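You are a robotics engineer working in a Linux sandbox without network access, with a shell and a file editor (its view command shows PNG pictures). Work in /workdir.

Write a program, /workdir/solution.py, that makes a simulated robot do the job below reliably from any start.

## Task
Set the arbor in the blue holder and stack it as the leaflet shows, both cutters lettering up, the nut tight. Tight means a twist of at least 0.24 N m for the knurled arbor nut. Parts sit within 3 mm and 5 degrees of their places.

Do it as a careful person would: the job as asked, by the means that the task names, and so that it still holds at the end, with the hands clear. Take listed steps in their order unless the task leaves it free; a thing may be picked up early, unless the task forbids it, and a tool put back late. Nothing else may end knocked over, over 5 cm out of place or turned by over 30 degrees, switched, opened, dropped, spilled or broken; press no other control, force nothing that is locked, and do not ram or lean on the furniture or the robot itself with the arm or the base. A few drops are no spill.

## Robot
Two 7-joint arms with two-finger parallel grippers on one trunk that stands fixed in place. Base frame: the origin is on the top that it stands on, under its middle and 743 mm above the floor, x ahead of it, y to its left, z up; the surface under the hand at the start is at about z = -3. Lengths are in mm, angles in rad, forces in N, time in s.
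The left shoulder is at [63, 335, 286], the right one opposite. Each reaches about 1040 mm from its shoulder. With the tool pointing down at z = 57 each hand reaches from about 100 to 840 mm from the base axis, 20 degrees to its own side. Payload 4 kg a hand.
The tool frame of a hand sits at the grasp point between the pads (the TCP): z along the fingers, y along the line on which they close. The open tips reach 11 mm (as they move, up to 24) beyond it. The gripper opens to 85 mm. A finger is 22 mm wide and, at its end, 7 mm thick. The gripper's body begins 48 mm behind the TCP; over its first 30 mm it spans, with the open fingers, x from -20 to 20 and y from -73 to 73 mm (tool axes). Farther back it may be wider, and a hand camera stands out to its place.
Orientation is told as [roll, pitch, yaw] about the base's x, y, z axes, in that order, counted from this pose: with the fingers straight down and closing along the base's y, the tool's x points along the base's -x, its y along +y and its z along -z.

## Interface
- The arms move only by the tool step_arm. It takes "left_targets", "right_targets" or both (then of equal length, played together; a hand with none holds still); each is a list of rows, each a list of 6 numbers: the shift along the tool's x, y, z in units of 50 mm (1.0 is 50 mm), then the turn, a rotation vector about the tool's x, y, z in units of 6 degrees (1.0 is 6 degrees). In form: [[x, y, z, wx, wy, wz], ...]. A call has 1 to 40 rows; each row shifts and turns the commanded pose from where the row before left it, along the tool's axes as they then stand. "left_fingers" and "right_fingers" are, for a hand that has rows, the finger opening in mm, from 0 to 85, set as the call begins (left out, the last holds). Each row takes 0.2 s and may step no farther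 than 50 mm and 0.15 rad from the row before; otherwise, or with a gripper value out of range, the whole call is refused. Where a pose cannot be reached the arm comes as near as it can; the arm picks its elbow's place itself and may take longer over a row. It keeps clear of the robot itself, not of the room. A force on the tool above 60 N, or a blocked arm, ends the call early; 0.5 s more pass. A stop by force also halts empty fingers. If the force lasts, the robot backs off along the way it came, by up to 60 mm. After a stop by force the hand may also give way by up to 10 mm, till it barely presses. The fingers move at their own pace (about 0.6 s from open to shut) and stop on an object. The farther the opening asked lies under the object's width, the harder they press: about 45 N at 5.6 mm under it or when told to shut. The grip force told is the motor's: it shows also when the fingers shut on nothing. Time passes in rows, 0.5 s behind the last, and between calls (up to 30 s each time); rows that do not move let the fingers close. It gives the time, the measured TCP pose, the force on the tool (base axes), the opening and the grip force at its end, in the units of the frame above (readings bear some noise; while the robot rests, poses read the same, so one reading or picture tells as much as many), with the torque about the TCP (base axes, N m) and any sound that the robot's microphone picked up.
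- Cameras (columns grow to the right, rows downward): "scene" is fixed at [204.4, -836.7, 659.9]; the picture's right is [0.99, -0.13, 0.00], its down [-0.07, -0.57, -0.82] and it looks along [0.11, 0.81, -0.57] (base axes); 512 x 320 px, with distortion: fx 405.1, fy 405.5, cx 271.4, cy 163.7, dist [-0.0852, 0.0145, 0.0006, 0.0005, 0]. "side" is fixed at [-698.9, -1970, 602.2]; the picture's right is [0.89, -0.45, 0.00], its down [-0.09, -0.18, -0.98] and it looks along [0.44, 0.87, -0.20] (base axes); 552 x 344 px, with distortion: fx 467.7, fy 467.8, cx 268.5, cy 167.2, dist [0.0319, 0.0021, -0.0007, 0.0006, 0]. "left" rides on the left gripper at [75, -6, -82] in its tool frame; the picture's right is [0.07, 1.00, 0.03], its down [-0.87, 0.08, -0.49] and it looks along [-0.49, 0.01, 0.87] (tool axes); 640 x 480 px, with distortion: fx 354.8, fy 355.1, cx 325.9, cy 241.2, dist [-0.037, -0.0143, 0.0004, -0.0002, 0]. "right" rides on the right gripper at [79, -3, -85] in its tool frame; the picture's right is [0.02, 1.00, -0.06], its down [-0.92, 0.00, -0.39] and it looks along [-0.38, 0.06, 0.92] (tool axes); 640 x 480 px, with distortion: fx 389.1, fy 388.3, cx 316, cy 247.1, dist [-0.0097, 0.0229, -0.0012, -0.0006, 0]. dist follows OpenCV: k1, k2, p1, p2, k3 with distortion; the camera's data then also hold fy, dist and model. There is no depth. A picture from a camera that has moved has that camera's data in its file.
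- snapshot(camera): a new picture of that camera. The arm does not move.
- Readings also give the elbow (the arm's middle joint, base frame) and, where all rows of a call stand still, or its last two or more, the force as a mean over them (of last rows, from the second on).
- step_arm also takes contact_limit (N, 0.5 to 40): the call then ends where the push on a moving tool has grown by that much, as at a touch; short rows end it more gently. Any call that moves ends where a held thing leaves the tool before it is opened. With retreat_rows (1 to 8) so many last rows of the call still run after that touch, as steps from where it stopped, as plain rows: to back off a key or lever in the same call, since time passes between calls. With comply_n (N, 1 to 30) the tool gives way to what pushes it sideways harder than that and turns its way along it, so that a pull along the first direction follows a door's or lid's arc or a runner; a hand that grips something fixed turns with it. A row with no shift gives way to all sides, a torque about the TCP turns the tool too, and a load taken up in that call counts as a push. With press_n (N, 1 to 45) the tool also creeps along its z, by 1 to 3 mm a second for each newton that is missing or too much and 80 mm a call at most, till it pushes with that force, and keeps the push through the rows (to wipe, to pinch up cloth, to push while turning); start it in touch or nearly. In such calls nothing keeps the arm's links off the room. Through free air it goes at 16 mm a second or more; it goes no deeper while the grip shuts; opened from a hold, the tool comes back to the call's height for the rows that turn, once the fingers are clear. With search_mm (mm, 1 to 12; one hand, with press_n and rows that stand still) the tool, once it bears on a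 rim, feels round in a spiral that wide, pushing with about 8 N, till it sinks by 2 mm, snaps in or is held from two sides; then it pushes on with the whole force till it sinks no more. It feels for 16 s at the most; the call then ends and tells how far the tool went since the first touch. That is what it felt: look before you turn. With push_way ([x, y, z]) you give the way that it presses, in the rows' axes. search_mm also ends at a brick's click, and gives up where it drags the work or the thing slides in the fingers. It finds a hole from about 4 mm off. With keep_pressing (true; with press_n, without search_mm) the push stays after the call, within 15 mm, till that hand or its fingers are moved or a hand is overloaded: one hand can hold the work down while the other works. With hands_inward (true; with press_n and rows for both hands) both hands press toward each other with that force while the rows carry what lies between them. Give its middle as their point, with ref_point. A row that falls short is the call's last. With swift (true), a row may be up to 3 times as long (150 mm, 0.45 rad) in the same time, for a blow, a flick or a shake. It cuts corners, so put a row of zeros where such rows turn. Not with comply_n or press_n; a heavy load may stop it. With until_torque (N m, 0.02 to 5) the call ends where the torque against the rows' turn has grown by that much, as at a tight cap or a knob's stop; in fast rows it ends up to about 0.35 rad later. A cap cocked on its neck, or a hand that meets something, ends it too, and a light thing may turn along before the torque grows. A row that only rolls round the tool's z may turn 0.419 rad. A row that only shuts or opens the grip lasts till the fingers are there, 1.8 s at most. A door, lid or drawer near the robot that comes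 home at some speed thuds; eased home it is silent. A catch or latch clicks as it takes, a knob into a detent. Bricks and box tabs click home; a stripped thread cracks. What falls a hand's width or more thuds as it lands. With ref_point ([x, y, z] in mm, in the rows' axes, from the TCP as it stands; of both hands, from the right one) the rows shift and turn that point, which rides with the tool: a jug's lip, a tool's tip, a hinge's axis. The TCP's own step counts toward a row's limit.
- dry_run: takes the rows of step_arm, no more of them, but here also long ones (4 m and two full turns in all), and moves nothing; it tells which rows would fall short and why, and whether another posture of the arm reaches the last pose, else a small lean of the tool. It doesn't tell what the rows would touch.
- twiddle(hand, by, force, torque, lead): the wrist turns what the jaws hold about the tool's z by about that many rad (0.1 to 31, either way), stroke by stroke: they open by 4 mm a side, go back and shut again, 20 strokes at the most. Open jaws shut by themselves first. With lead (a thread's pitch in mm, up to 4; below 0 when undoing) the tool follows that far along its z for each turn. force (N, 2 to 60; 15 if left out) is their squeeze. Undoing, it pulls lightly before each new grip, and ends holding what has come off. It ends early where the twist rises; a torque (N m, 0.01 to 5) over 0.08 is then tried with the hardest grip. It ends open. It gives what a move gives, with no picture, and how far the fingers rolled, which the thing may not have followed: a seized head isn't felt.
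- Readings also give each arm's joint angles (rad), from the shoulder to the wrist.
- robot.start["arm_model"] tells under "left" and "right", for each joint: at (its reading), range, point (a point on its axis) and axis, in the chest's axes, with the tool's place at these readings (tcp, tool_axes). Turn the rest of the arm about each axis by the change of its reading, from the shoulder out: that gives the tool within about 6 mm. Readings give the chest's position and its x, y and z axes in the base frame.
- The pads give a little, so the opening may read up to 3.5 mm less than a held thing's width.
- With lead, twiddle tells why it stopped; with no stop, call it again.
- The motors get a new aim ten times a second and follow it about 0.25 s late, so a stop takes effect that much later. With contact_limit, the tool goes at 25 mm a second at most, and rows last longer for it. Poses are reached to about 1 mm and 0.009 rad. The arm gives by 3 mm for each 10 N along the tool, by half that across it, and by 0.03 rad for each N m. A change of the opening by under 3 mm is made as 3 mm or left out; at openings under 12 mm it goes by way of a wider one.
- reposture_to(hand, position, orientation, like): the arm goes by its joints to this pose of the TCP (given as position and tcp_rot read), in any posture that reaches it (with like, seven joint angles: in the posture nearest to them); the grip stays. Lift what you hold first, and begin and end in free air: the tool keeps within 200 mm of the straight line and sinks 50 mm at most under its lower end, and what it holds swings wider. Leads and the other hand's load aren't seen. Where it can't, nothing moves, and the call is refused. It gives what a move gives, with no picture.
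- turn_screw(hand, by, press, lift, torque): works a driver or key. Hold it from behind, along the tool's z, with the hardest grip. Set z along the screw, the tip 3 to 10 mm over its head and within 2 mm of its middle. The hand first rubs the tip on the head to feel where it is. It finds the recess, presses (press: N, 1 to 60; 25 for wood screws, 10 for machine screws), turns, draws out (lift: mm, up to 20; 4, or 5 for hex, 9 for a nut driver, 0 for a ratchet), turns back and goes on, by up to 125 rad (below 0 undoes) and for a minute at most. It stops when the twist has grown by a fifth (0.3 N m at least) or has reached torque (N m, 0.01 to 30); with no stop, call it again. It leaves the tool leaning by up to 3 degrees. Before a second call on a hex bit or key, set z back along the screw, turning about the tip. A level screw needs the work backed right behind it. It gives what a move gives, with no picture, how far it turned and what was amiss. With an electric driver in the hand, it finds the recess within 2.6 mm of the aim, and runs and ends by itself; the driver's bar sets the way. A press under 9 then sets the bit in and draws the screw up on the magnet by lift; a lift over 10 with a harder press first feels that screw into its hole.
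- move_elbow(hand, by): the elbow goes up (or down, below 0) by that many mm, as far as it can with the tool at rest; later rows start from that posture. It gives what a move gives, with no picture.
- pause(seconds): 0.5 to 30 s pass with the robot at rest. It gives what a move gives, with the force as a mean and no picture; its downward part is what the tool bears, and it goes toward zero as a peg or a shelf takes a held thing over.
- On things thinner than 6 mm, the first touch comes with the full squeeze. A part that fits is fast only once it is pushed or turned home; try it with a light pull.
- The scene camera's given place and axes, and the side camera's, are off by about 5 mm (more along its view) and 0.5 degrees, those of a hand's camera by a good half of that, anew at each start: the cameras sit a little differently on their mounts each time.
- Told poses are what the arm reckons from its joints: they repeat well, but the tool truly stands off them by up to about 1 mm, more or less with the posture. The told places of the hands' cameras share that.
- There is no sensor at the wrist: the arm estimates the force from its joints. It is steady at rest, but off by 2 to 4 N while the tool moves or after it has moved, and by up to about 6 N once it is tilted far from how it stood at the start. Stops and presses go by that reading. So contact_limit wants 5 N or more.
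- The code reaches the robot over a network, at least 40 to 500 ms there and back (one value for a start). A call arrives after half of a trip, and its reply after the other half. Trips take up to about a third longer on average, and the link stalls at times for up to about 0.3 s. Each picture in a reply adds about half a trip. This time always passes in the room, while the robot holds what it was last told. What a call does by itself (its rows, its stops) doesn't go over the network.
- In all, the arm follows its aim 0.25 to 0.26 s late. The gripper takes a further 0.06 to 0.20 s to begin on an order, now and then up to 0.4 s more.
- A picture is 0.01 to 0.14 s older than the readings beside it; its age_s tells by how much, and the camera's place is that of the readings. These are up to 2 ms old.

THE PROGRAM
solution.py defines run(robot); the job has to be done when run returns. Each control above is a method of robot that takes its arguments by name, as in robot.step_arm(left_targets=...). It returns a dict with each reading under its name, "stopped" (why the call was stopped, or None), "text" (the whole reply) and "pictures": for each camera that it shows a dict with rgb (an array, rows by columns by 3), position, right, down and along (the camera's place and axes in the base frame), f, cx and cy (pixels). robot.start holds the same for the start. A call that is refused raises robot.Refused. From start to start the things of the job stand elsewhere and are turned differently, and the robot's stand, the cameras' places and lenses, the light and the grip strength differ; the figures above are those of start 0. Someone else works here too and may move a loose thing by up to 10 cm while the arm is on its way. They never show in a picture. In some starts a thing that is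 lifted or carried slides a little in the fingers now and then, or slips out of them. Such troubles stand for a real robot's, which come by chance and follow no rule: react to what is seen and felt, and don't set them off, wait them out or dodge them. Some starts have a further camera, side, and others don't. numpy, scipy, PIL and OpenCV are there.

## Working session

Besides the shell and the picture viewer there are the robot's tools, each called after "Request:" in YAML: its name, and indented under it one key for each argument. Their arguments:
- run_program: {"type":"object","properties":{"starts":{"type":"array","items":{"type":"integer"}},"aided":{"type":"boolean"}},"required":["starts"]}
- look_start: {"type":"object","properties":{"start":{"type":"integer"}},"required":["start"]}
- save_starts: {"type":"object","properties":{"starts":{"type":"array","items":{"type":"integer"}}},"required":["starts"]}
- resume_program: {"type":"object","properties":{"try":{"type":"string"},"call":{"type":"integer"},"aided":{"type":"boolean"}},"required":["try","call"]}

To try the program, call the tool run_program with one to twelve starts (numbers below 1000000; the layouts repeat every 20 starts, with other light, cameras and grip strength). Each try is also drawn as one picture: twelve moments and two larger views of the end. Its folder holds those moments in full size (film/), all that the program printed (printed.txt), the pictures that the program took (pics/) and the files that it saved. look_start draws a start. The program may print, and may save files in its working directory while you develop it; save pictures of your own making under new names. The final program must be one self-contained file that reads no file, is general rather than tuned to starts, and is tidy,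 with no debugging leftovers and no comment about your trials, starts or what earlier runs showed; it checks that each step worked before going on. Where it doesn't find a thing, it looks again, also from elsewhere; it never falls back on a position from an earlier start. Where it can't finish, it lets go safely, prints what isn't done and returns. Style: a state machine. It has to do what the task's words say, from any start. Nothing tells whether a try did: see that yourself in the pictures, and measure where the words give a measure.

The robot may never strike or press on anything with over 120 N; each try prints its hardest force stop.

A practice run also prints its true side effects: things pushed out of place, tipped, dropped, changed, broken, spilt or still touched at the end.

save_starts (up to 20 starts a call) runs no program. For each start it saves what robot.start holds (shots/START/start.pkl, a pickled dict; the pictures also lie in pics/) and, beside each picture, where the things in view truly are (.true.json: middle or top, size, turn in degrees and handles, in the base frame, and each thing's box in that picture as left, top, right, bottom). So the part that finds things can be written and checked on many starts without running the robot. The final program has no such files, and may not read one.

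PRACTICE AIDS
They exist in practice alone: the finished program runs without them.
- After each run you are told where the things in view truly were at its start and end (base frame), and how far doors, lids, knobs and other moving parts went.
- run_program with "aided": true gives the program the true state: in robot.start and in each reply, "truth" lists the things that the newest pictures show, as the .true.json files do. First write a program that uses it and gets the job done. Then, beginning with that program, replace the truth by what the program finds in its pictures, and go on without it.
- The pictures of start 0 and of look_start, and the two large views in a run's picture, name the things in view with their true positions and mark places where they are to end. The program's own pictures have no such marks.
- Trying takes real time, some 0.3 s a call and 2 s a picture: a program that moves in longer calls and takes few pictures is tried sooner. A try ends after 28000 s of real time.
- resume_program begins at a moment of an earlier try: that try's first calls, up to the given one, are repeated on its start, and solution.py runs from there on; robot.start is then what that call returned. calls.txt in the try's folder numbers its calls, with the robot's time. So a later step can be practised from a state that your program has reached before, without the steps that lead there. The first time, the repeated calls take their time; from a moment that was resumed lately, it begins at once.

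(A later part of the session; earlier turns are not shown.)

```bash
cd /workdir && sed -n 1,420p solution.py
```

```text
"""Set a stub arbor in its holder, stack the cutter gang on it and tighten the nut.

Lengths are in mm, angles in rad, and places in the robot's base frame.
"""
import copy
import itertools
import math
from dataclasses import dataclass, replace
from functools import cached_property

import cv2
import numpy as np
from scipy import ndimage
from scipy.optimize import least_squares, linear_sum_assignment
from scipy.spatial.distance import cdist
from scipy.spatial.transform import Rotation

UP = np.array([0.0, 0.0, 1.0])
TOOL_DOWN = np.diag([-1.0, 1.0, -1.0])


class Trouble(Exception):
    """A step did not come out as it should."""


def wrap(angle):
    return (angle + math.pi) % math.tau - math.pi


def polar(radius, angle, z=0.0):
    return np.stack(np.broadcast_arrays(radius * np.cos(angle), radius * np.sin(angle), z), -1)


def bearing(vector):
    return math.atan2(vector[1], vector[0])


def apart(a, b):
    """The distance between two places as seen from above."""
    return math.hypot(a[0] - b[0], a[1] - b[1])


def turned(heading, tilt=0.0):
    """Axes whose x points to this heading, raised by the tilt."""
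    return Rotation.from_euler("yz", np.stack(np.broadcast_arrays(-tilt, heading), -1)).as_matrix()


def finger_reach(gap):
    """How far the fingertips stand beyond the TCP at this opening."""
    return float(np.interp(gap, [0, 28, 44, 60, 85], [24, 23.6, 21.9, 18.9, 10.7]))


def chain(start, end, radius, count):
    """Balls [x, y, z, radius] in a row."""
    centres = np.linspace(start, end, count, axis=-2)
    return np.concatenate([centres, np.full(centres.shape[:-1] + (1,), radius)], -1)


def blur(image, sigma):
    return cv2.GaussianBlur(image, (0, 0), sigma)


TRUNK = np.vstack([chain([0, 0, 0], [0, 0, 60], 48, 3), chain([-110, 0, 112], [82, 0, 112], 29, 9),
                   chain([0, 0, 120], [-190, 0, 900], 26, 22)]
                  + [chain([60, y, 0], [60, y, 290], 54, 8) for y in (-330, 330)])


# ---------------------------------------------------------------- the things of the job

def circle(radius, z):
    return polar(radius, np.linspace(0, math.tau, 49), z)


def with_flats(radius, half_width, z):
    line = circle(radius, z)
    line[:, 1] = np.clip(line[:, 1], -half_width, half_width)
    return line


def keyed_bore(radius, z):
    half_width, depth = 2.1, 10.1
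    start = math.asin(half_width / radius)
    arc = polar(radius, np.linspace(start, math.tau - start, 40), z)
    return np.vstack([arc, [[depth, -half_width, z], [depth, half_width, z]], arc[:1]])


def toothed(radius, height, count, first_angle, depth, twist):
    """A cutter's outline on both faces and the edges of its helical teeth."""
    shares = np.add.outer(np.arange(count), [0, 0.04, 0.35, 0.7]).ravel() / count
    angles = np.r_[shares, 1] * math.tau + first_angle
    radii = np.resize(radius - depth * np.array([1, 0, 0.17, 0.58]), len(angles))
    helix = np.linspace(0, 1, 6)
    return ([polar(radii, angles, height), polar(radii, angles + twist, 0)]
            + [polar(radius, angle + twist * helix, height * (1 - helix)) for angle in angles[1::4]])


def edge_points(line, spacing):
    """Evenly spaced points of a line in space, each followed by the line's direction there."""
    run = np.r_[0, np.cumsum(np.linalg.norm(np.diff(line, axis=0), axis=1))]
    at = np.linspace(0, run[-1], max(2, round(run[-1] / spacing)) + 1)
    ends = np.stack([np.interp(at, run, column) for column in line.T], 1)
    steps = np.diff(ends, axis=0)
    return np.hstack([ends[:-1] + steps / 2, steps / np.linalg.norm(steps, axis=1)[:, None]])


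class Shape:
    """A turned thing in its own frame: z along its axis from its foot, x toward its key."""
    keyed, faces_differ, teeth, colours = True, False, (), ()

    def __init__(self, name, tubes, lines):
        self.name = name
        self.tubes = tubes  # (bottom, top, inner radius, outer radius)
        self.solids = tubes  # what hides its edges
        self.height = max(tube[1] for tube in tubes)
        self.radius = max(tube[3] for tube in tubes)
        self.rims = np.vstack([edge_points(np.array(line, float), gap) for line, gap in lines])

    def edges(self, eye):
        """The points of the rims and outlines that show from this eye."""
        found = [self.rims]
        for bottom, top, _, radius in self.tubes:
            if apart(eye, UP) > 3 * radius:
                for side in (-1, 1):
                    angle = bearing(eye) + side * math.acos(radius / apart(eye, UP))
                    found.append(edge_points(polar(radius, angle, [bottom, top]), 2 + self.height / 70))
        points = np.vstack(found)
        rays = eye - points[:, :3]
        rays /= np.linalg.norm(rays, axis=1)[:, None]
        probes = points[:, None, :3] + rays[:, None] * np.geomspace(1, 2 * self.height, 24)[:, None]
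        r, z = np.hypot(probes[..., 0], probes[..., 1]), probes[..., 2]
        hidden = np.zeros(len(points), bool)
        for bottom, top, inner, outer in self.solids:
            hidden |= ((bottom < z) & (z < top) & (inner < r) & (r < outer - 0.3)).any(1)
        return points[~hidden]


class Ring(Shape):
    """A part that goes on the arbor."""

    def __init__(self, name, diameter, height, bore=8.2, keyed=False, teeth=(), boss=(), colours=()):
        radius = diameter / 2
        self.bore, self.keyed, self.teeth, self.colours = bore, keyed, teeth, colours
        self.faces_differ = bool(teeth or boss)
        tubes = [(0, height, bore, radius)]
        if boss:  # its diameter and height
            tubes = [(0, boss[1], bore, boss[0] / 2), (boss[1], height, bore, radius)]
        lines = [(keyed_bore(bore, z) if keyed else circle(bore, z), 1) for z in (0, height)]
        if teeth:
            lines += zip(toothed(radius, height, *teeth), [1.8, 1.8] + [4] * teeth[0])
        else:
            lines += [(circle(tube[3], z), 1.8) for tube in tubes for z in tube[:2]]
        super().__init__(name, tubes, lines)

    def on_spindle(self):
        """The shape as it shows with the arbor through it."""
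        shape = copy.copy(self)
        shape.solids = self.tubes + [(0, 100, 0, 11.5)]
        return shape


FLANGE_TOP = 110
ARBOR_SINKS = 72  # how far the arbor's foot lies under the bench's top once it is seated
PITCH = 1.5
ARBOR = Shape(
    "arbor",
    [(0, 98, 0, 12), (98, FLANGE_TOP, 0, 19), (FLANGE_TOP, 196, 0, 8), (196, 210, 0, 6.7)],
    [(with_flats(21, 16, 98), 2), (with_flats(21, 16, FLANGE_TOP), 1.5), (circle(5.7, 210), 1.5),
     ([[9.5, y, z] for y, z in ((2, 112), (2, 180), (-2, 180), (-2, 112))], 4)])
HOLDER = Shape(
    "holder", [(0, 24, 12.5, 42)],
    [(circle(42, 0), 4), (circle(42, 24), 4), (circle(14.5, 24), 2)]
    + [(circle(4.5, 28) + [33.5 * side, 0, 0], 1.5) for side in (-1, 1)]
    + [([[x, y * side, 35] for x, y in ((12, 16.5), (12, 28), (-12, 28), (-12, 16.5), (12, 16.5))], 2)
       for side in (-1, 1)])
NUT = Ring("nut", 34, 17, bore=7.2, boss=(26, 6), colours=(-1, 0.33))
RINGS = [  # in the leaflet's order, from the flange up
    Ring("short collar", 28, 12, keyed=True),
    Ring("large cutter", 50, 25, keyed=True, teeth=(12, -0.015, 4.0, -0.5)),
    Ring("long collar", 28, 19, keyed=True),
    Ring("small cutter", 40, 20, keyed=True, teeth=(10, 0.035, 3.3, 0.6)),
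    Ring("running bush", 34, 14, colours=(0.33, 1)),
    NUT,
]


@dataclass
class Thing:
    """A shape at a place; score tells how well the pictures bear that out, up to 1."""
    shape: Shape
    foot: np.ndarray
    axes: np.ndarray
    scale: float = 1.0
    score: float = 0.0

    @property
    def height(self):
        return self.shape.height * self.scale

    @property
    def radius(self):
        return self.shape.radius * self.scale

    @property
    def yaw(self):
        return bearing(self.axes[:, 0])

    @property
    def upright(self):
        return self.axes[2, 2] > 0.995

    @property
    def standing(self):
        return abs(self.axes[2, 2]) > 0.995

    @property
    def middle(self):
        return self.along(self.height / 2)

    def along(self, distance):
        return self.foot + self.axes[:, 2] * distance

    def flipped(self):
        return replace(self, foot=self.along(self.height), axes=self.axes * [1, -1, -1])

    def spun(self, angle):
        return replace(self, axes=self.axes @ turned(angle))

    def shifted(self, way):
        return replace(self, foot=self.foot + way)

    def resting(self, place):
        """The thing, turned as it is, with its middle over this place and its lowest point level with it."""
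        return self.shifted(place - np.r_[self.middle[:2], np.vstack(self.hulls(0))[:, 2].min()])

    def hulls(self, margin):
        """For each of its tubes, points that enclose it with a margin."""
        return [self.foot + np.vstack([circle(outer + margin, bottom - margin),
                                       circle(outer + margin, top + margin)]) @ self.axes.T
                for bottom, top, _, outer in self.shape.tubes]

    def distance(self, points):
        local = (points - self.foot) @ self.axes
        r, z = np.hypot(local[..., 0], local[..., 1]), local[..., 2]
        return np.min([np.maximum(r - outer, np.maximum(bottom - z, z - top))
                       for bottom, top, _, outer in self.shape.tubes], 0)

    def balls(self):
        return np.vstack([chain(self.along(bottom), self.along(top), outer, 2 + int((top - bottom) / 25))
                          for bottom, top, _, outer in self.shape.tubes])

    def moved(self, origin, axes):
        """Where it is when the frame that it is given in stands at this origin with these axes."""
        return replace(self, foot=origin + axes @ self.foot, axes=axes @ self.axes)

    def within(self, origin, axes):
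        return self.moved(-axes.T @ origin, axes.T)


# ---------------------------------------------------------------- pictures

def edge_field(image):
    """For each pixel, the doubled angle of the edge's normal as a vector, of length 1 on a crest."""
    gx = cv2.Sobel(image, cv2.CV_32F, 1, 0, scale=1 / 8)
    gy = cv2.Sobel(image, cv2.CV_32F, 0, 1, scale=1 / 8)
    xx, yy, xy = (np.einsum("ijk,ijk->ij", a, b) for a, b in ((gx, gx), (gy, gy), (gx, gy)))
    crest = cv2.dilate(xx + yy, np.ones((3, 3))) + (1.0 + 0.015 * image[..., 0]) ** 2
    return np.dstack([(xx - yy) / crest, 2 * xy / crest])


OPPONENT = np.array([[1 / 3, 1 / 3, 1 / 3], [1, -1, 0], [0.3, 0.3, -0.6]], np.float32)


class View:
    """A picture of a hand camera, free of distortion, with the place it was taken from."""
    stride = 1  # of a thing's edge points, every so-manyth is looked up

    def __init__(self, picture, hand, tcp, tool, gap, mount_error):
        self.hand, self.tcp, self.tool = hand, tcp, tool
        self.lens = np.array([[picture["f"], 0, picture["cx"]],
                              [0, picture.get("fy", picture["f"]), picture["cy"]], [0, 0, 1]])
        self.told_eye = np.array(picture["position"], float)
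        self.told_axes = Rotation.from_matrix(
            np.array([picture["right"], picture["down"], picture["along"]]).T).as_matrix()
        self.correct(mount_error)
        rgb = np.asarray(picture["rgb"], np.uint8)
        maps = cv2.initUndistortRectifyMap(self.lens, np.array(picture.get("dist", [0.0] * 5), float),
                                           None, self.lens, rgb.shape[1::-1], cv2.CV_32FC1)
        self.rgb = cv2.remap(rgb, *maps, cv2.INTER_CUBIC, borderMode=cv2.BORDER_REPLICATE)
        self.clear = cv2.remap(np.ones(rgb.shape[:2], np.uint8), *maps, cv2.INTER_NEAREST)
        self.mask_fingers(gap)
        self.edges = np.dstack([edge_field(self.colour()), self.clear]) * self.clear[..., None]

    def colour(self):
        """Brightness, red against green, and yellow against blue."""
        return cv2.transform(blur(self.rgb.astype(np.float32), 0.6), OPPONENT)

    def softened(self):
        """The view with its edges spread out, for fits that start from a rough guess."""
        soft = copy.copy(self)
        soft.edges, soft.stride = blur(self.edges, 1.5), 3
        return soft

    def correct(self, mount_error):
        self.eye = self.told_eye + self.tool @ mount_error[:3]
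        self.axes = self.told_axes @ Rotation.from_rotvec(mount_error[3:]).as_matrix()

    def mask_fingers(self, gap):
        inner, tip = gap / 2 - 1, finger_reach(gap) + 2
        pad = [(inner, tip), (inner + 11, tip), (inner, tip - 42), (inner + 16, tip - 42)]
        links = [(inner, tip - 38), (inner + 30, tip - 38), (inner - 8, -48), (inner + 38, -48)]
        for side, outline in itertools.product((-1, 1), (pad, links)):
            corners = np.array([[x, side * y, z] for x in (-14, 14) for y, z in outline])
            self.blot(self.clear, self.tcp + corners @ self.tool.T)

    def blot(self, mask, corners):
        cv2.fillConvexPoly(mask, cv2.convexHull(np.clip(self.project(corners), -5000, 5000).astype(np.int32)), 0)

    def project(self, points):
        seen = (points - self.eye) @ (self.axes @ self.lens.T)
        return (seen[..., :2] / np.maximum(seen[..., 2:], 1)).astype(np.float32)

    def sample(self, image, points):
        return cv2.remap(image, self.project(points)[None], None, cv2.INTER_LINEAR)[0]

    def shows(self, thing, share=0.4):
        """Whether this share of the thing is in the picture, and neither behind the fingers nor behind the trunk."""
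        if (cdist(np.linspace(thing.middle, self.eye, 25)[1:], TRUNK[:, :3]) < TRUNK[:, 3]).any():
            return False
        balls = thing.balls()[:, None]
        return self.sample(self.clear, (balls[..., :3] + balls[..., 3:] * circle(0.9, 0)).reshape(-1, 3)).mean() > share


def calibrate(views):
    """The mounting error of each hand's camera and the bench's height, from the bench's grain."""
    hands = sorted({view.hand for view in views})
    sift, matcher = cv2.SIFT_create(1500, contrastThreshold=0.008), cv2.BFMatcher()
    features = []
    for view in views:
        keys, looks = sift.detectAndCompute(cv2.cvtColor(view.rgb, cv2.COLOR_RGB2GRAY), view.clear)
        pixels = np.array([[key.pt[0] - 0.25, key.pt[1] - 0.25, 1] for key in keys]).reshape(-1, 3)
        features.append((pixels @ np.linalg.inv(view.lens).T, looks))
    owners, rays = [], []
    for i, j in itertools.combinations(range(len(views)), 2):
        if min(len(features[i][0]), len(features[j][0])) >= 2:
            pairs = [a for a, b in matcher.knnMatch(features[i][1], features[j][1], k=2)
                     if a.distance < 0.75 * b.distance]
            for pair in sorted(pairs, key=lambda match: match.distance)[:60]:
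                owners.append((i, j))
                rays.append((features[i][0][pair.queryIdx], features[j][0][pair.trainIdx]))
    owners, rays = np.array(owners, int).reshape(-1, 2), np.array(rays).reshape(-1, 2, 3)
    mount_spread = np.array([3, 3, 3, 0.006, 0.006, 0.006])

    def unpack(x):
        rows = x[1:].reshape(-1, 6)
        return x[0], dict(zip(hands, rows * mount_spread)), rows[len(hands):]

    def mismatch(x):
        bench, errors, wobble = unpack(x)
        for view in views:
            view.correct(errors[view.hand])
        eyes = (np.array([view.eye for view in views]) + wobble[:, :3] * 0.3)[owners]
        axes = Rotation.from_rotvec(wobble[:, 3:] * 0.0007).as_matrix() @ [view.axes for view in views]
        ways = np.einsum("nkij,nkj->nki", axes[owners], rays)
        spots = eyes[..., :2] + ways[..., :2] * (bench - eyes[..., 2:]) / ways[..., 2:]
        return spots[:, 0] - spots[:, 1]

    def residuals(x, tolerance):
        error = mismatch(x)
        return np.r_[(error / np.sqrt(1 + (error ** 2).sum(1)[:, None] / tolerance ** 2)).ravel(), x[1:]]

    x = np.zeros(1 + 6 * (len(hands) + len(views)))
    for gate, tolerance in ((40, 8), (10, 2), (3, 0.8)):
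        near = np.linalg.norm(mismatch(x), axis=1) < gate
        owners, rays = owners[near], rays[near]
        if len(owners) < 100:
            raise Trouble("the pictures show too little of the bench")
        x = least_squares(residuals, x, args=(tolerance,), max_nfev=6).x
    mismatch(x)
    return unpack(x)[:2]


# ---------------------------------------------------------------- finding things

BENCH_CORNER, BENCH_SIZE = (-200, -750), (1050, 1500)
SEEN = 0.26  # the least score of a thing that is really there
SURE = 0.40  # a score that ends the search for a better fit
SPINS = np.radians(np.arange(-14, 346, 2))


def outlines(thing, views, changes):
    """For each view that shows the thing: a weight, the doubled angle of the normal, and what the
    picture says of it (-1 to 1), for each edge point after each change (shift, turn, growth).

    The turn is about the middle of the thing's top and in the thing's own axes.
    """
    maps = thing.axes @ Rotation.from_rotvec(changes[:, 3:6]).as_matrix()
    maps = maps.transpose(0, 2, 1) * (thing.scale * (1 + changes[:, 6, None, None]))
    tops = (thing.along(thing.height) + changes[:, :3])[:, None]
    for view in (view for view in views if view.shows(thing)):
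        edges = thing.shape.edges((view.eye - thing.foot) @ thing.axes / thing.scale)[::view.stride]
        points = tops + (edges[:, :3] - UP * thing.shape.height) @ maps
        pixels = view.project(points)
        ways = (view.project(points + edges[:, 3:] @ maps) - pixels).view(np.complex64)[..., 0]
        lengths = np.abs(ways) + 1e-6
        normals = -(ways / lengths) ** 2
        field = cv2.remap(view.edges, pixels, None, cv2.INTER_LINEAR)
        weights = field[..., 2] * lengths * np.float32(300 / np.linalg.norm(view.eye - thing.foot))
        yield weights, normals, field[..., 0] * normals.real + field[..., 1] * normals.imag


def agreement(thing, views, changes):
    """How well the views show the thing's edges after each change of it."""
    total, count = np.zeros(len(changes)), np.ones(len(changes))
    for weights, _, support in outlines(thing, views, changes):
        total += (weights * support).sum(1)
        count += weights.sum(1)
    return total / count


def changed(thing, change, score):
```

```bash
cd /workdir && sed -n 420,860p solution.py
```

```text
def changed(thing, change, score):
    axes = thing.axes @ Rotation.from_rotvec(change[3:6]).as_matrix()
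    growth = 1 + change[6]
    foot = thing.along(thing.height) + change[:3] - axes[:, 2] * thing.height * growth
    return Thing(thing.shape, foot, axes, thing.scale * growth, float(score))


def refine(thing, views, freedom, rounds=7):
    """The best fit near the given one; each row of freedom is a change that may be made."""
    random = np.random.default_rng(0)
    mean, spread = np.zeros(len(freedom)), np.eye(len(freedom))
    best = mean
    for _ in range(rounds):
        draws = np.vstack([best, mean, random.multivariate_normal(mean, spread, 40 * len(freedom))])
        draws = np.clip(draws, -2.5, 2.5)
        scores = agreement(thing, views, draws @ freedom)
        elite = draws[np.argsort(-scores)[:len(draws) // 8]]
        best, mean, spread = elite[0], elite.mean(0), 0.8 * np.cov(elite.T) + 0.2 * spread
    return changed(thing, best @ freedom, scores.max())


def leeway(across=0.0, up=0.0, lean=0.0, spin=0.0, growth=0.0):
    sizes = np.array([across, across, up, lean, lean, spin, growth])
    return np.diag(sizes)[sizes > 0]


def best_shift(thing, views, shifts):
    scores = agreement(thing, views, np.pad(shifts, ((0, 0), (0, 4))))
    return replace(thing.shifted(shifts[scores.argmax()]), score=scores.max())


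def best_of(fits):
    return max(fits, key=lambda fit: fit.score)


def spin_agreement(thing, views):
    """How well the views show the thing after each of the SPINS."""
    changes = np.outer(SPINS[:15], leeway(spin=1))
    return np.concatenate([agreement(thing.spun(angle), views, changes) for angle in SPINS[7::15]])


def best_spin(thing, views):
    if not thing.shape.keyed:
        return best_shift(thing, views, np.zeros((1, 3)))
    scores = spin_agreement(thing, views)
    return replace(thing.spun(SPINS[scores.argmax()]), score=scores.max())


def stances(thing):
    """The thing, and also upside down where that shows: by the nut's boss and by the run of a cutter's teeth."""
    return [thing, thing.flipped()] if thing.shape.faces_differ else [thing]


class Plan:
    """Views laid flat on a rectangle of the bench; rows run along x and columns along y."""

    def __init__(self, views, bench, corner, size, pitch):
        self.views, self.bench, self.corner, self.pitch = views, bench, np.array(corner[:2], float), pitch
        self.size = (round(size[1] / pitch), round(size[0] / pitch))
        self.seen = [self.flat(view, view.clear) for view in views]

    @cached_property
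    def edges(self):
        """The edges of each flat view, in thousandths."""
        fields = (np.int16(edge_field(self.flat(view, view.colour())) * 1000) for view in self.views)
        return [field * cv2.erode(seen, np.ones((5, 5)))[..., None] for field, seen in zip(fields, self.seen)]

    def flat(self, view, image):
        origin = np.r_[self.corner, self.bench] - view.eye
        warp = view.lens @ view.axes.T @ np.array([[0, self.pitch, 0], [self.pitch, 0, 0], origin]).T
        columns, rows = np.arange(self.size[0]), np.arange(self.size[1])[:, None]
        flat = cv2.warpPerspective(image, warp, self.size, flags=cv2.INTER_LINEAR | cv2.WARP_INVERSE_MAP)
        flat[warp[2, 0] * columns + warp[2, 1] * rows + warp[2, 2] < 1] = 0
        return flat

    def summed(self, layers, height):
        """The sum of one flat layer for each view, as they fall on a level over the bench."""
        total = 0
        for view, layer in zip(self.views, layers):
            eye = view.eye[2] - self.bench
            shrink = max(eye - height, 1) / eye
            row, column = (view.eye[:2] - self.corner) / self.pitch * (1 - shrink)
            total = total + cv2.warpAffine(layer, np.array([[shrink, 0, column], [0, shrink, row]]), self.size)
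        return total

    def roundness(self, height, radii):
        """For each place, how much of level circles about it the views agree on."""
        field = self.summed(self.edges, height) / ((self.summed(self.seen, height)[..., None] + 1) * np.float32(1000))
        half = math.ceil(max(radii) / self.pitch) + 3
        rows, columns = np.mgrid[-half:half + 1, -half:half + 1]
        bands = [np.exp(-(np.hypot(rows, columns) - radius / self.pitch) ** 2) for radius in radii]
        band = np.mean([band / band.sum() for band in bands], 0)
        angle = 2 * np.arctan2(rows, columns)
        return (cv2.filter2D(field[..., 0], -1, band * np.cos(angle))
                + cv2.filter2D(field[..., 1], -1, band * np.sin(angle)))

    def likely_places(self, shape, count):
        if shape is ARBOR:
            votes = self.roundness(FLANGE_TOP, [21, 21, 16.5]) + self.roundness(shape.height, [6.2])
        elif shape is HOLDER:
            votes = self.roundness(shape.height, [shape.radius, shape.radius, 14])
        else:
            votes = self.roundness(shape.height, [shape.radius - bool(shape.teeth), shape.bore])
        rows, columns = np.nonzero((votes == ndimage.maximum_filter(votes, round(24 / self.pitch))) & (votes > 0.03))
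        order = np.argsort(-votes[rows, columns])[:count]
        return [np.r_[self.corner + self.pitch * np.array([rows[k], columns[k]]), self.bench] for k in order]

    def bare_bench(self):
        """For each view, where it shows the bench's own colour and the grain that the others show."""
        grains, tints = [], []
        for view, seen in zip(self.views, self.seen):
            colour = view.colour()
            light = np.maximum(colour[..., :1], 0) + 8
            flat = self.flat(view, np.dstack([np.log(light), colour[..., 1:] / light]))
            grains.append(evened(blur(flat[..., 0], 0.6) - blur(flat[..., 0], 1.5)) * cv2.erode(seen, np.ones((7, 7))))
            tints.append(np.float16(flat[..., 1:]))
        total, masks = sum(grains), []
        for grain, tint in zip(grains, map(np.float32, tints)):
            same = same_grain(grain, evened(total - grain))
            if same.any():
                usual = np.median(tint[same], 0)
                same &= np.linalg.norm(blur(tint, 1) - usual, axis=2) < 0.04 + 0.25 * np.linalg.norm(usual)
            masks.append(cv2.morphologyEx(np.uint8(same), cv2.MORPH_OPEN, np.ones((7, 7))))
        return masks


def evened(grain):
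    return grain / np.sqrt(blur(grain * grain, 2) + 4e-6)


def same_grain(first, second):
    """Where two textures agree along every direction, which stripes that line up by chance do not."""
    (ax, ay), (bx, by) = np.gradient(first), np.gradient(second)
    xx = blur(ax * bx - 0.2 * (ax * ax + bx * bx), 3)
    yy = blur(ay * by - 0.2 * (ay * ay + by * by), 3)
    xy = blur((ax * by + ay * bx) / 2 - 0.2 * (ax * ay + bx * by), 3)
    return (xx > 0) & (xx * yy > xy * xy)


def key_darkness(arbor, view):
    """Above 0 if the view shows a dark line where the key should be, below 0 if it shows none."""
    way = (view.eye - arbor.middle) @ arbor.axes
    across = polar(np.arange(-12, 13) / 2, bearing(way) + math.pi / 2)
    strips = arbor.foot + (polar(9, 0, np.arange(120, 175, 2.0))[:, None] + across).reshape(-1, 3) @ arbor.axes.T
    if abs(bearing(way)) > 1.2 or apart(way, UP) < 0.12 * way[2] or not view.sample(view.clear, strips).all():
        return 0.0
    light = np.log(view.sample(view.rgb, strips).mean(1) + 5).reshape(-1, len(across)).mean(0)
    valley = (np.minimum(light[:-14], light[14:]) - light[7:-7]).max()
    return (valley - 0.3) / np.linalg.norm(way)


def key_side(arbor, views):
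    """The arbor, turned by half a turn if its key shows on the other side."""
    return max((arbor, arbor.spun(math.pi)), key=lambda thing: sum(key_darkness(thing, view) for view in views))


def notch_signs(ring, view):
    """For each of the SPINS, how much more the ring's face, where the keyway would be, looks like its bore."""
    def smooth(values, width):
        return ndimage.uniform_filter1d(values, width, axis=0, mode="wrap")

    def colours(radius, width):
        lines = [ring.middle + UP * ring.height / 2 + polar(ring.scale * (radius + step), SPINS) @ ring.axes.T
                 for step in (-0.35, 0, 0.35)]
        light = np.log(np.mean([view.sample(view.rgb, line) for line in lines], 0) + 12)
        return smooth(light @ OPPONENT.T * [1, 3, 5], width)

    bore, notch, face = colours(7.3, 3), colours(9.2, 3), colours(11.4, 15)
    to_face, to_bore = np.linalg.norm([notch - face, notch - bore], axis=2)
    signs = (to_face - to_bore) / (to_face + to_bore + 0.2)
    return smooth(signs, 13) - smooth(signs, 25)


def keyway_side(ring, views):
    """The ring, turned to where the nearest views show its keyway."""
    def distance(view):
        return np.linalg.norm(view.eye - ring.middle)

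    votes = np.zeros(len(SPINS))
    for view in sorted((view for view in views if view.shows(ring, 0.8)), key=distance)[:8]:
        seen = refine(ring, [view], leeway(across=0.8, growth=0.015), rounds=5)
        votes += (spin_agreement(seen, [view]) + 0.25 * notch_signs(seen, view)) * max(seen.score, 0) / distance(view)
    return ring.spun(SPINS[votes.argmax()])


def keyed_round(thing, views):
    """A standing thing, turned to where its key or keyway shows."""
    if thing.shape in RINGS and thing.shape.keyed:
        return keyway_side(thing, views)
    return key_side(thing, views) if thing.shape is ARBOR else thing


def fit_standing(thing, views):
    """The best fit of a thing that stands on either end at about this place."""
    return best_of(best_spin(refine(best_spin(stance, views), views, leeway(across=1.5, spin=0.05), rounds=4), views)
                   for stance in stances(thing))


def colourfulness(ring, views):
    """How much redder than blue a ring is."""
    wall = ring.middle + circle((ring.shape.bore + ring.radius) / 2, 0) @ ring.axes.T
    colours = np.vstack([view.sample(view.rgb, wall)[view.sample(view.clear, wall) > 0] for view in views]) + 1.0
    return float(np.median(1 - colours[:, 2] / colours[:, 0])) if len(colours) else 0.0


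def rated(thing, views):
    """The thing with a stricter score. Half of it comes from the edges in the worst direction,
    so that a straight line cannot pass for a ring, and a wrong colour lowers it."""
    total, count = 0.0, 50.0
    for weights, normals, support in outlines(thing, views, np.zeros((1, 7))):
        facing = weights * (1 + (normals * np.exp(1j * np.arange(6)[:, None] * math.tau / 6)).real) ** 2
        worst = ((facing * support).sum(1) / (facing.sum(1) + 1)).min()
        total += (weights * (support + worst)).sum() / 2
        count += weights.sum()
    colours = thing.shape.colours
    doubtful = colours and total > 0 and not colours[0] < colourfulness(thing, views) < colours[1]
    return replace(thing, score=total / count * (0.6 if doubtful else 1))


def find(shapes, views, bench, taken=()):
    """Those of the shapes that the views show standing on the bench, away from the taken places."""
    plan = Plan(views, bench, BENCH_CORNER, BENCH_SIZE, 1.25)
    spots, fits, merits = [], {}, np.zeros((len(shapes), 5 * len(shapes)))
    for row, shape in enumerate(shapes):
        for place in plan.likely_places(shape, 5):
            fit = rated(fit_standing(Thing(shape, place, np.eye(3)), views), views)
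            if fit.score < SEEN or any(apart(fit.foot, other) < HOLDER.radius for other in taken):
                continue
            column = next((k for k, spot in enumerate(spots) if apart(spot, fit.foot) < 18), len(spots))
            spots[column:column + 1] = [fit.foot]
            fits[row, column], merits[row, column] = fit, fit.score
    return {shapes[row]: keyed_round(fits[row, column], views)
            for row, column in zip(*linear_sum_assignment(-merits ** 3)) if merits[row, column] >= SEEN}


def fit_on_axis(shape, views, seat, top):
    """The best fit of a shape that stands on its seat, or has caught on the way down to it from this height."""
    look = shape if shape is ARBOR else shape.on_spindle()
    fit = best_of(best_spin(stance, views) for rise in np.arange(0, top - seat[2] + 1, 2)
                  for stance in stances(Thing(look, seat + rise * UP, np.eye(3))))
    fit = rated(refine(fit, views, leeway(across=0.5, up=0.6, spin=0.03)), views)
    return keyed_round(replace(fit, shape=shape), views)


def fit_fallen(guess, views, soft_views):
    """The best fit, in any posture, near a rough guess."""
    swing = 3 / max(guess.radius, guess.height / 2)
    fits = []
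    for fit in [guess, guess.flipped()] if guess.shape is ARBOR else stances(guess):
        fit = best_shift(fit, soft_views, np.outer(np.linspace(-0.5, 0.5, 71) * fit.height, fit.axes[:, 2]))
        fit = best_spin(refine(fit, soft_views, leeway(across=2.5, up=2, lean=swing)), views)
        fits.append(refine(fit, views, leeway(across=0.7, up=0.7, lean=swing / 4, spin=0.04), rounds=5))
    return best_of(fits)


def fit_hanging(guesses, view):
    """The best fit of an arbor that hangs between the pads about as in one of the guesses."""
    soft_views = [view.softened()]
    shifts = np.array(list(itertools.product((-4, -2, 0, 2), (-1, 0, 1), range(-4, 10, 2)))) @ view.tool.T
    fit = best_of(best_shift(guess.spun(spin), soft_views, shifts) for guess in guesses for spin in SPINS[7:97:15])
    fit = refine(fit, soft_views, leeway(across=1.2, up=1.2, lean=0.02, spin=0.15))
    return refine(fit, [view], leeway(across=0.5, up=0.5, lean=0.01, spin=0.05))


def rummage(shape, views, places):
    """The best fits of a shape that lies or leans at one of these places, tried patch by patch in their order."""
    soft_views = [view.softened() for view in views]
    leans = {1.54: 60, 1.3: 60, 1.05: 48} if shape is ARBOR else {1.57: 25, 1.05: 12, 0.5: 8}  # and how many headings
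    patches, fits = {}, []
    for place in places:
        patches.setdefault(tuple(place[:2] // (60 if shape is ARBOR else 36)), []).append(place)
    for patch in map(np.array, patches.values()):
        centre = patch.mean(0)
        for lean, count in leans.items():
            guesses = [Thing(shape, centre, turned(k * math.tau / count, lean)).resting(centre) for k in range(count)]
            nearest = sorted((view for view in soft_views if view.shows(guesses[0])),
                             key=lambda view: np.linalg.norm(view.eye - centre))[:6]
            if len(nearest) < 2:
                continue
            guesses = [best_shift(guess, nearest, patch - centre) for guess in guesses]
            guesses.sort(key=lambda fit: -fit.score)
            guess = best_of(rated(guess, nearest) for guess in guesses[:5])
            if guess.score > 0.05:
                fit = rated(fit_fallen(guess, views, soft_views), views)
                fits.append(fit if shape is ARBOR else fit.resting(np.r_[fit.middle[:2], centre[2]]))
        if fits and best_of(fits).score > SURE:
            break
    return fits


# ---------------------------------------------------------------- the arms
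# A pose of a hand is [x, y, z, heading, tilt]: the heading is that of the camera's side,
# and a tilt above 0 leans the hand so that the camera comes over the fingers.

UPPER_ARM, FOREARM, HAND_LENGTH = 420.8, 314.4, 309.5


def tool_axes(pose):
    return turned(pose[..., 3], pose[..., 4]) * [1, -1, -1]


def between(start, end, step=40.0, turn=0.13):
    """Evenly spaced poses that lead from one pose to another."""
    way = end - start
    count = max(1, math.ceil(max(np.linalg.norm(way[:3]) / step, np.linalg.norm(way[3:]) / turn)))
    return start + way * np.linspace(0, 1, count + 1)[1:, None]


class Arm:
    """One arm with its gripper and camera."""

    def __init__(self, robot, hand):
        self.robot, self.hand = robot, hand
        self.side = 1 if hand == "left" else -1
        self.shoulder = np.array([60, 330 * self.side, 286])
        self.rest = np.array([305, 330 * self.side, 675, 0, 0.6])
        self.ready = np.array([310, 50 * self.side, 330, -0.8 * self.side, 0])
        self.mount_error = np.zeros(6)
        self.pose = np.zeros(5)
        self.read(robot.start)

    @property
    def frame(self):
        return self.pose[:3], self.tool

    def read(self, reply):
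        def reading(name):
            return np.array(reply[f"{self.hand}_{name}"], float)

        self.tool = Rotation.from_euler("xyz", reading("tcp_rot")).as_matrix() @ TOOL_DOWN
        heading = self.pose[3] + wrap(bearing(self.tool[:, 1]) + math.pi / 2 - self.pose[3])
        self.pose = np.r_[reading("position"), heading, math.atan2(self.tool[2, 0], -self.tool[2, 2])]
        self.gap, self.elbow = float(reading("finger_gap")), reading("elbow")
        return reply.get("stopped")

    def posture(self, poses):
        """The joint angles, the elbow and the wrist for these poses, with the elbow up."""
        axes = tool_axes(poses)
        wrist = poses[:, :3] - HAND_LENGTH * axes[:, :, 2]
        x, y, z = (wrist - self.shoulder).T
        span = (x * x + y * y + z * z - UPPER_ARM ** 2 - FOREARM ** 2) / (2 * UPPER_ARM * FOREARM)
        swing, bend = np.arctan2(y, x), np.arccos(np.clip(span, -1, 1))
        lean = (np.arctan2(np.hypot(x, y), z)
                - np.arctan2(FOREARM * np.sin(bend), UPPER_ARM + FOREARM * np.cos(bend)))
        hand = turned(swing, -lean - bend).transpose(0, 2, 1) @ axes * [-1, -1, 1]
        roll, pitch = np.arctan2(hand[:, 1, 2], hand[:, 0, 2]), np.arccos(np.clip(hand[:, 2, 2], -1, 1))
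        twist = wrap(np.arctan2(hand[:, 1, 0] - hand[:, 0, 1], hand[:, 0, 0] + hand[:, 1, 1]) - roll)
        joints = np.stack([-self.side * swing, lean, 0 * lean, bend, self.side * roll, pitch, self.side * twist], 1)
        elbow = self.shoulder + UPPER_ARM * polar(np.sin(lean), swing, np.cos(lean))
        return joints, elbow, wrist

    def sweep(self, start, end, bow):
        """Poses from one to another; with bow 0 in a straight line, with 1 the wrist circles the shoulder."""
        joints, _, wrists = self.posture(np.array([start, end]))
        swings, spans = -self.side * joints[:, 0], [apart(wrist, self.shoulder) for wrist in wrists]
        poses = between(start, end, step=40 - 12 * bow, turn=0.13 - 0.04 * bow)
        share = np.linspace(0, 1, len(poses) + 1)[1:]
        arc = self.shoulder + polar(np.interp(share, [0, 1], spans), np.interp(share, [0, 1], swings))
        poses[:, :2] += bow * (arc - self.posture(poses)[2])[:, :2]
        return np.vstack([between(a, b, step=45, turn=0.14) for a, b in zip([start, *poses], poses)])

    def rows(self, poses):
        places = np.vstack([self.pose[:3], poses[:, :3]])
        axes = np.concatenate([self.tool[None], tool_axes(poses)])
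        shifts = np.einsum("nij,ni->nj", axes[:-1], np.diff(places, axis=0))
        turns = Rotation.from_matrix(axes[:-1].transpose(0, 2, 1) @ axes[1:]).as_rotvec()
        return np.hstack([shifts / 50, turns / math.radians(6)]).tolist()

    def step(self, rows, gap=None, **options):
        if gap is not None:
            options[f"{self.hand}_fingers"] = float(np.clip(gap, 0, 85))
        stopped = self.read(self.robot.step_arm(**{f"{self.hand}_targets": rows}, **options))
        if stopped and "left the tool" in stopped:
            raise Trouble(f"the {self.hand} hand has lost what it held")
        return stopped

    def travel(self, poses, **options):
        """Pass through these poses; with a contact_limit, tells whether something was met on the way."""
        for leg in np.array_split(poses, math.ceil(len(poses) / 38)):
            rows = self.rows(leg) + [[0.0] * 6] * 2
            self.pose[3] = leg[-1, 3]
            stopped = self.step(rows, **options)
            if stopped and "contact_limit" in options:
                return True
            if stopped or np.linalg.norm(self.pose[:3] - leg[-1, :3]) > 12:
                raise Trouble(f"the {self.hand} hand did not arrive: {stopped or 'out of reach'}")
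        return False

    def move(self, pose, **options):
        self.travel(between(self.pose, pose), **options)

    def nearest(self, pose):
        """The same pose, with the heading that is the shortest turn away."""
        return np.r_[pose[:3], self.pose[3] + wrap(pose[3] - self.pose[3]), pose[4]]

    def settle(self, pose):
        """Take out what error is left after a move."""
        for _ in range(2):
            error = self.nearest(pose) - self.pose
            if np.linalg.norm(error[:3]) > 0.8 or np.linalg.norm(np.r_[error[3:], self.tool[2, 1]]) > 0.006:
                self.move(self.nearest(pose))

    def feel(self, pose, limit, step=2.5):
        """Go slowly toward a pose; tells whether something was met on the way."""
        return self.travel(between(self.pose, self.nearest(pose), step), contact_limit=limit)

    def can_pass(self, poses):
        """Whether the robot itself finds a path in reach; it is shown the path's corners."""
        corners = np.abs(np.diff(np.vstack([self.pose, poses, poses[-1]]), 2, axis=0)) @ [1, 1, 1, 300, 300]
        corners[::5] += 20
        rows = self.rows(poses[np.sort(np.argsort(-corners)[:40])])
        try:
            text = self.robot.dry_run(**{f"{self.hand}_targets": rows})["text"]
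        except self.robot.Refused:
            return False
        return "fall short" not in text

    def withdraw(self):
        """Raise the hand well over the bench, drawing it in where the arm would be too short,
        and stepping aside where the robot's own body is in the way."""
        for heading in self.pose[3] + np.array([2, 1, -1, -1]) * math.pi / 2:
            out = (self.posture(self.pose[None])[2][0] - self.shoulder)[:2]
            place = self.pose[:2] - out * max(0, 1 - 480 / np.linalg.norm(out))
            self.step(self.rows(between(self.pose, np.r_[place, max(420, self.pose[2]), self.pose[3:]])))
            if self.pose[2] > 290:
                return
            self.step(self.rows(between(self.pose, self.pose + np.r_[polar(25, heading), 0, 0], 5)), contact_limit=8)
        raise Trouble(f"the {self.hand} hand does not come up")

    def raise_elbow(self):
        lack = self.posture(self.pose[None])[1][0, 2] - self.elbow[2]
        if lack > 15:
            self.read(self.robot.move_elbow(hand=self.hand, by=float(lack)))

    def reposture(self, pose):
        """Go to a pose by the joints, which brings the elbow up."""
        orientation = Rotation.from_matrix(tool_axes(pose) @ TOOL_DOWN).as_euler("xyz")
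        reply = self.robot.reposture_to(hand=self.hand, position=pose[:3].tolist(), orientation=orientation.tolist(),
                                        like=self.posture(pose[None])[0][0].tolist())
        self.pose[3] = pose[3]
        if self.read(reply):
```

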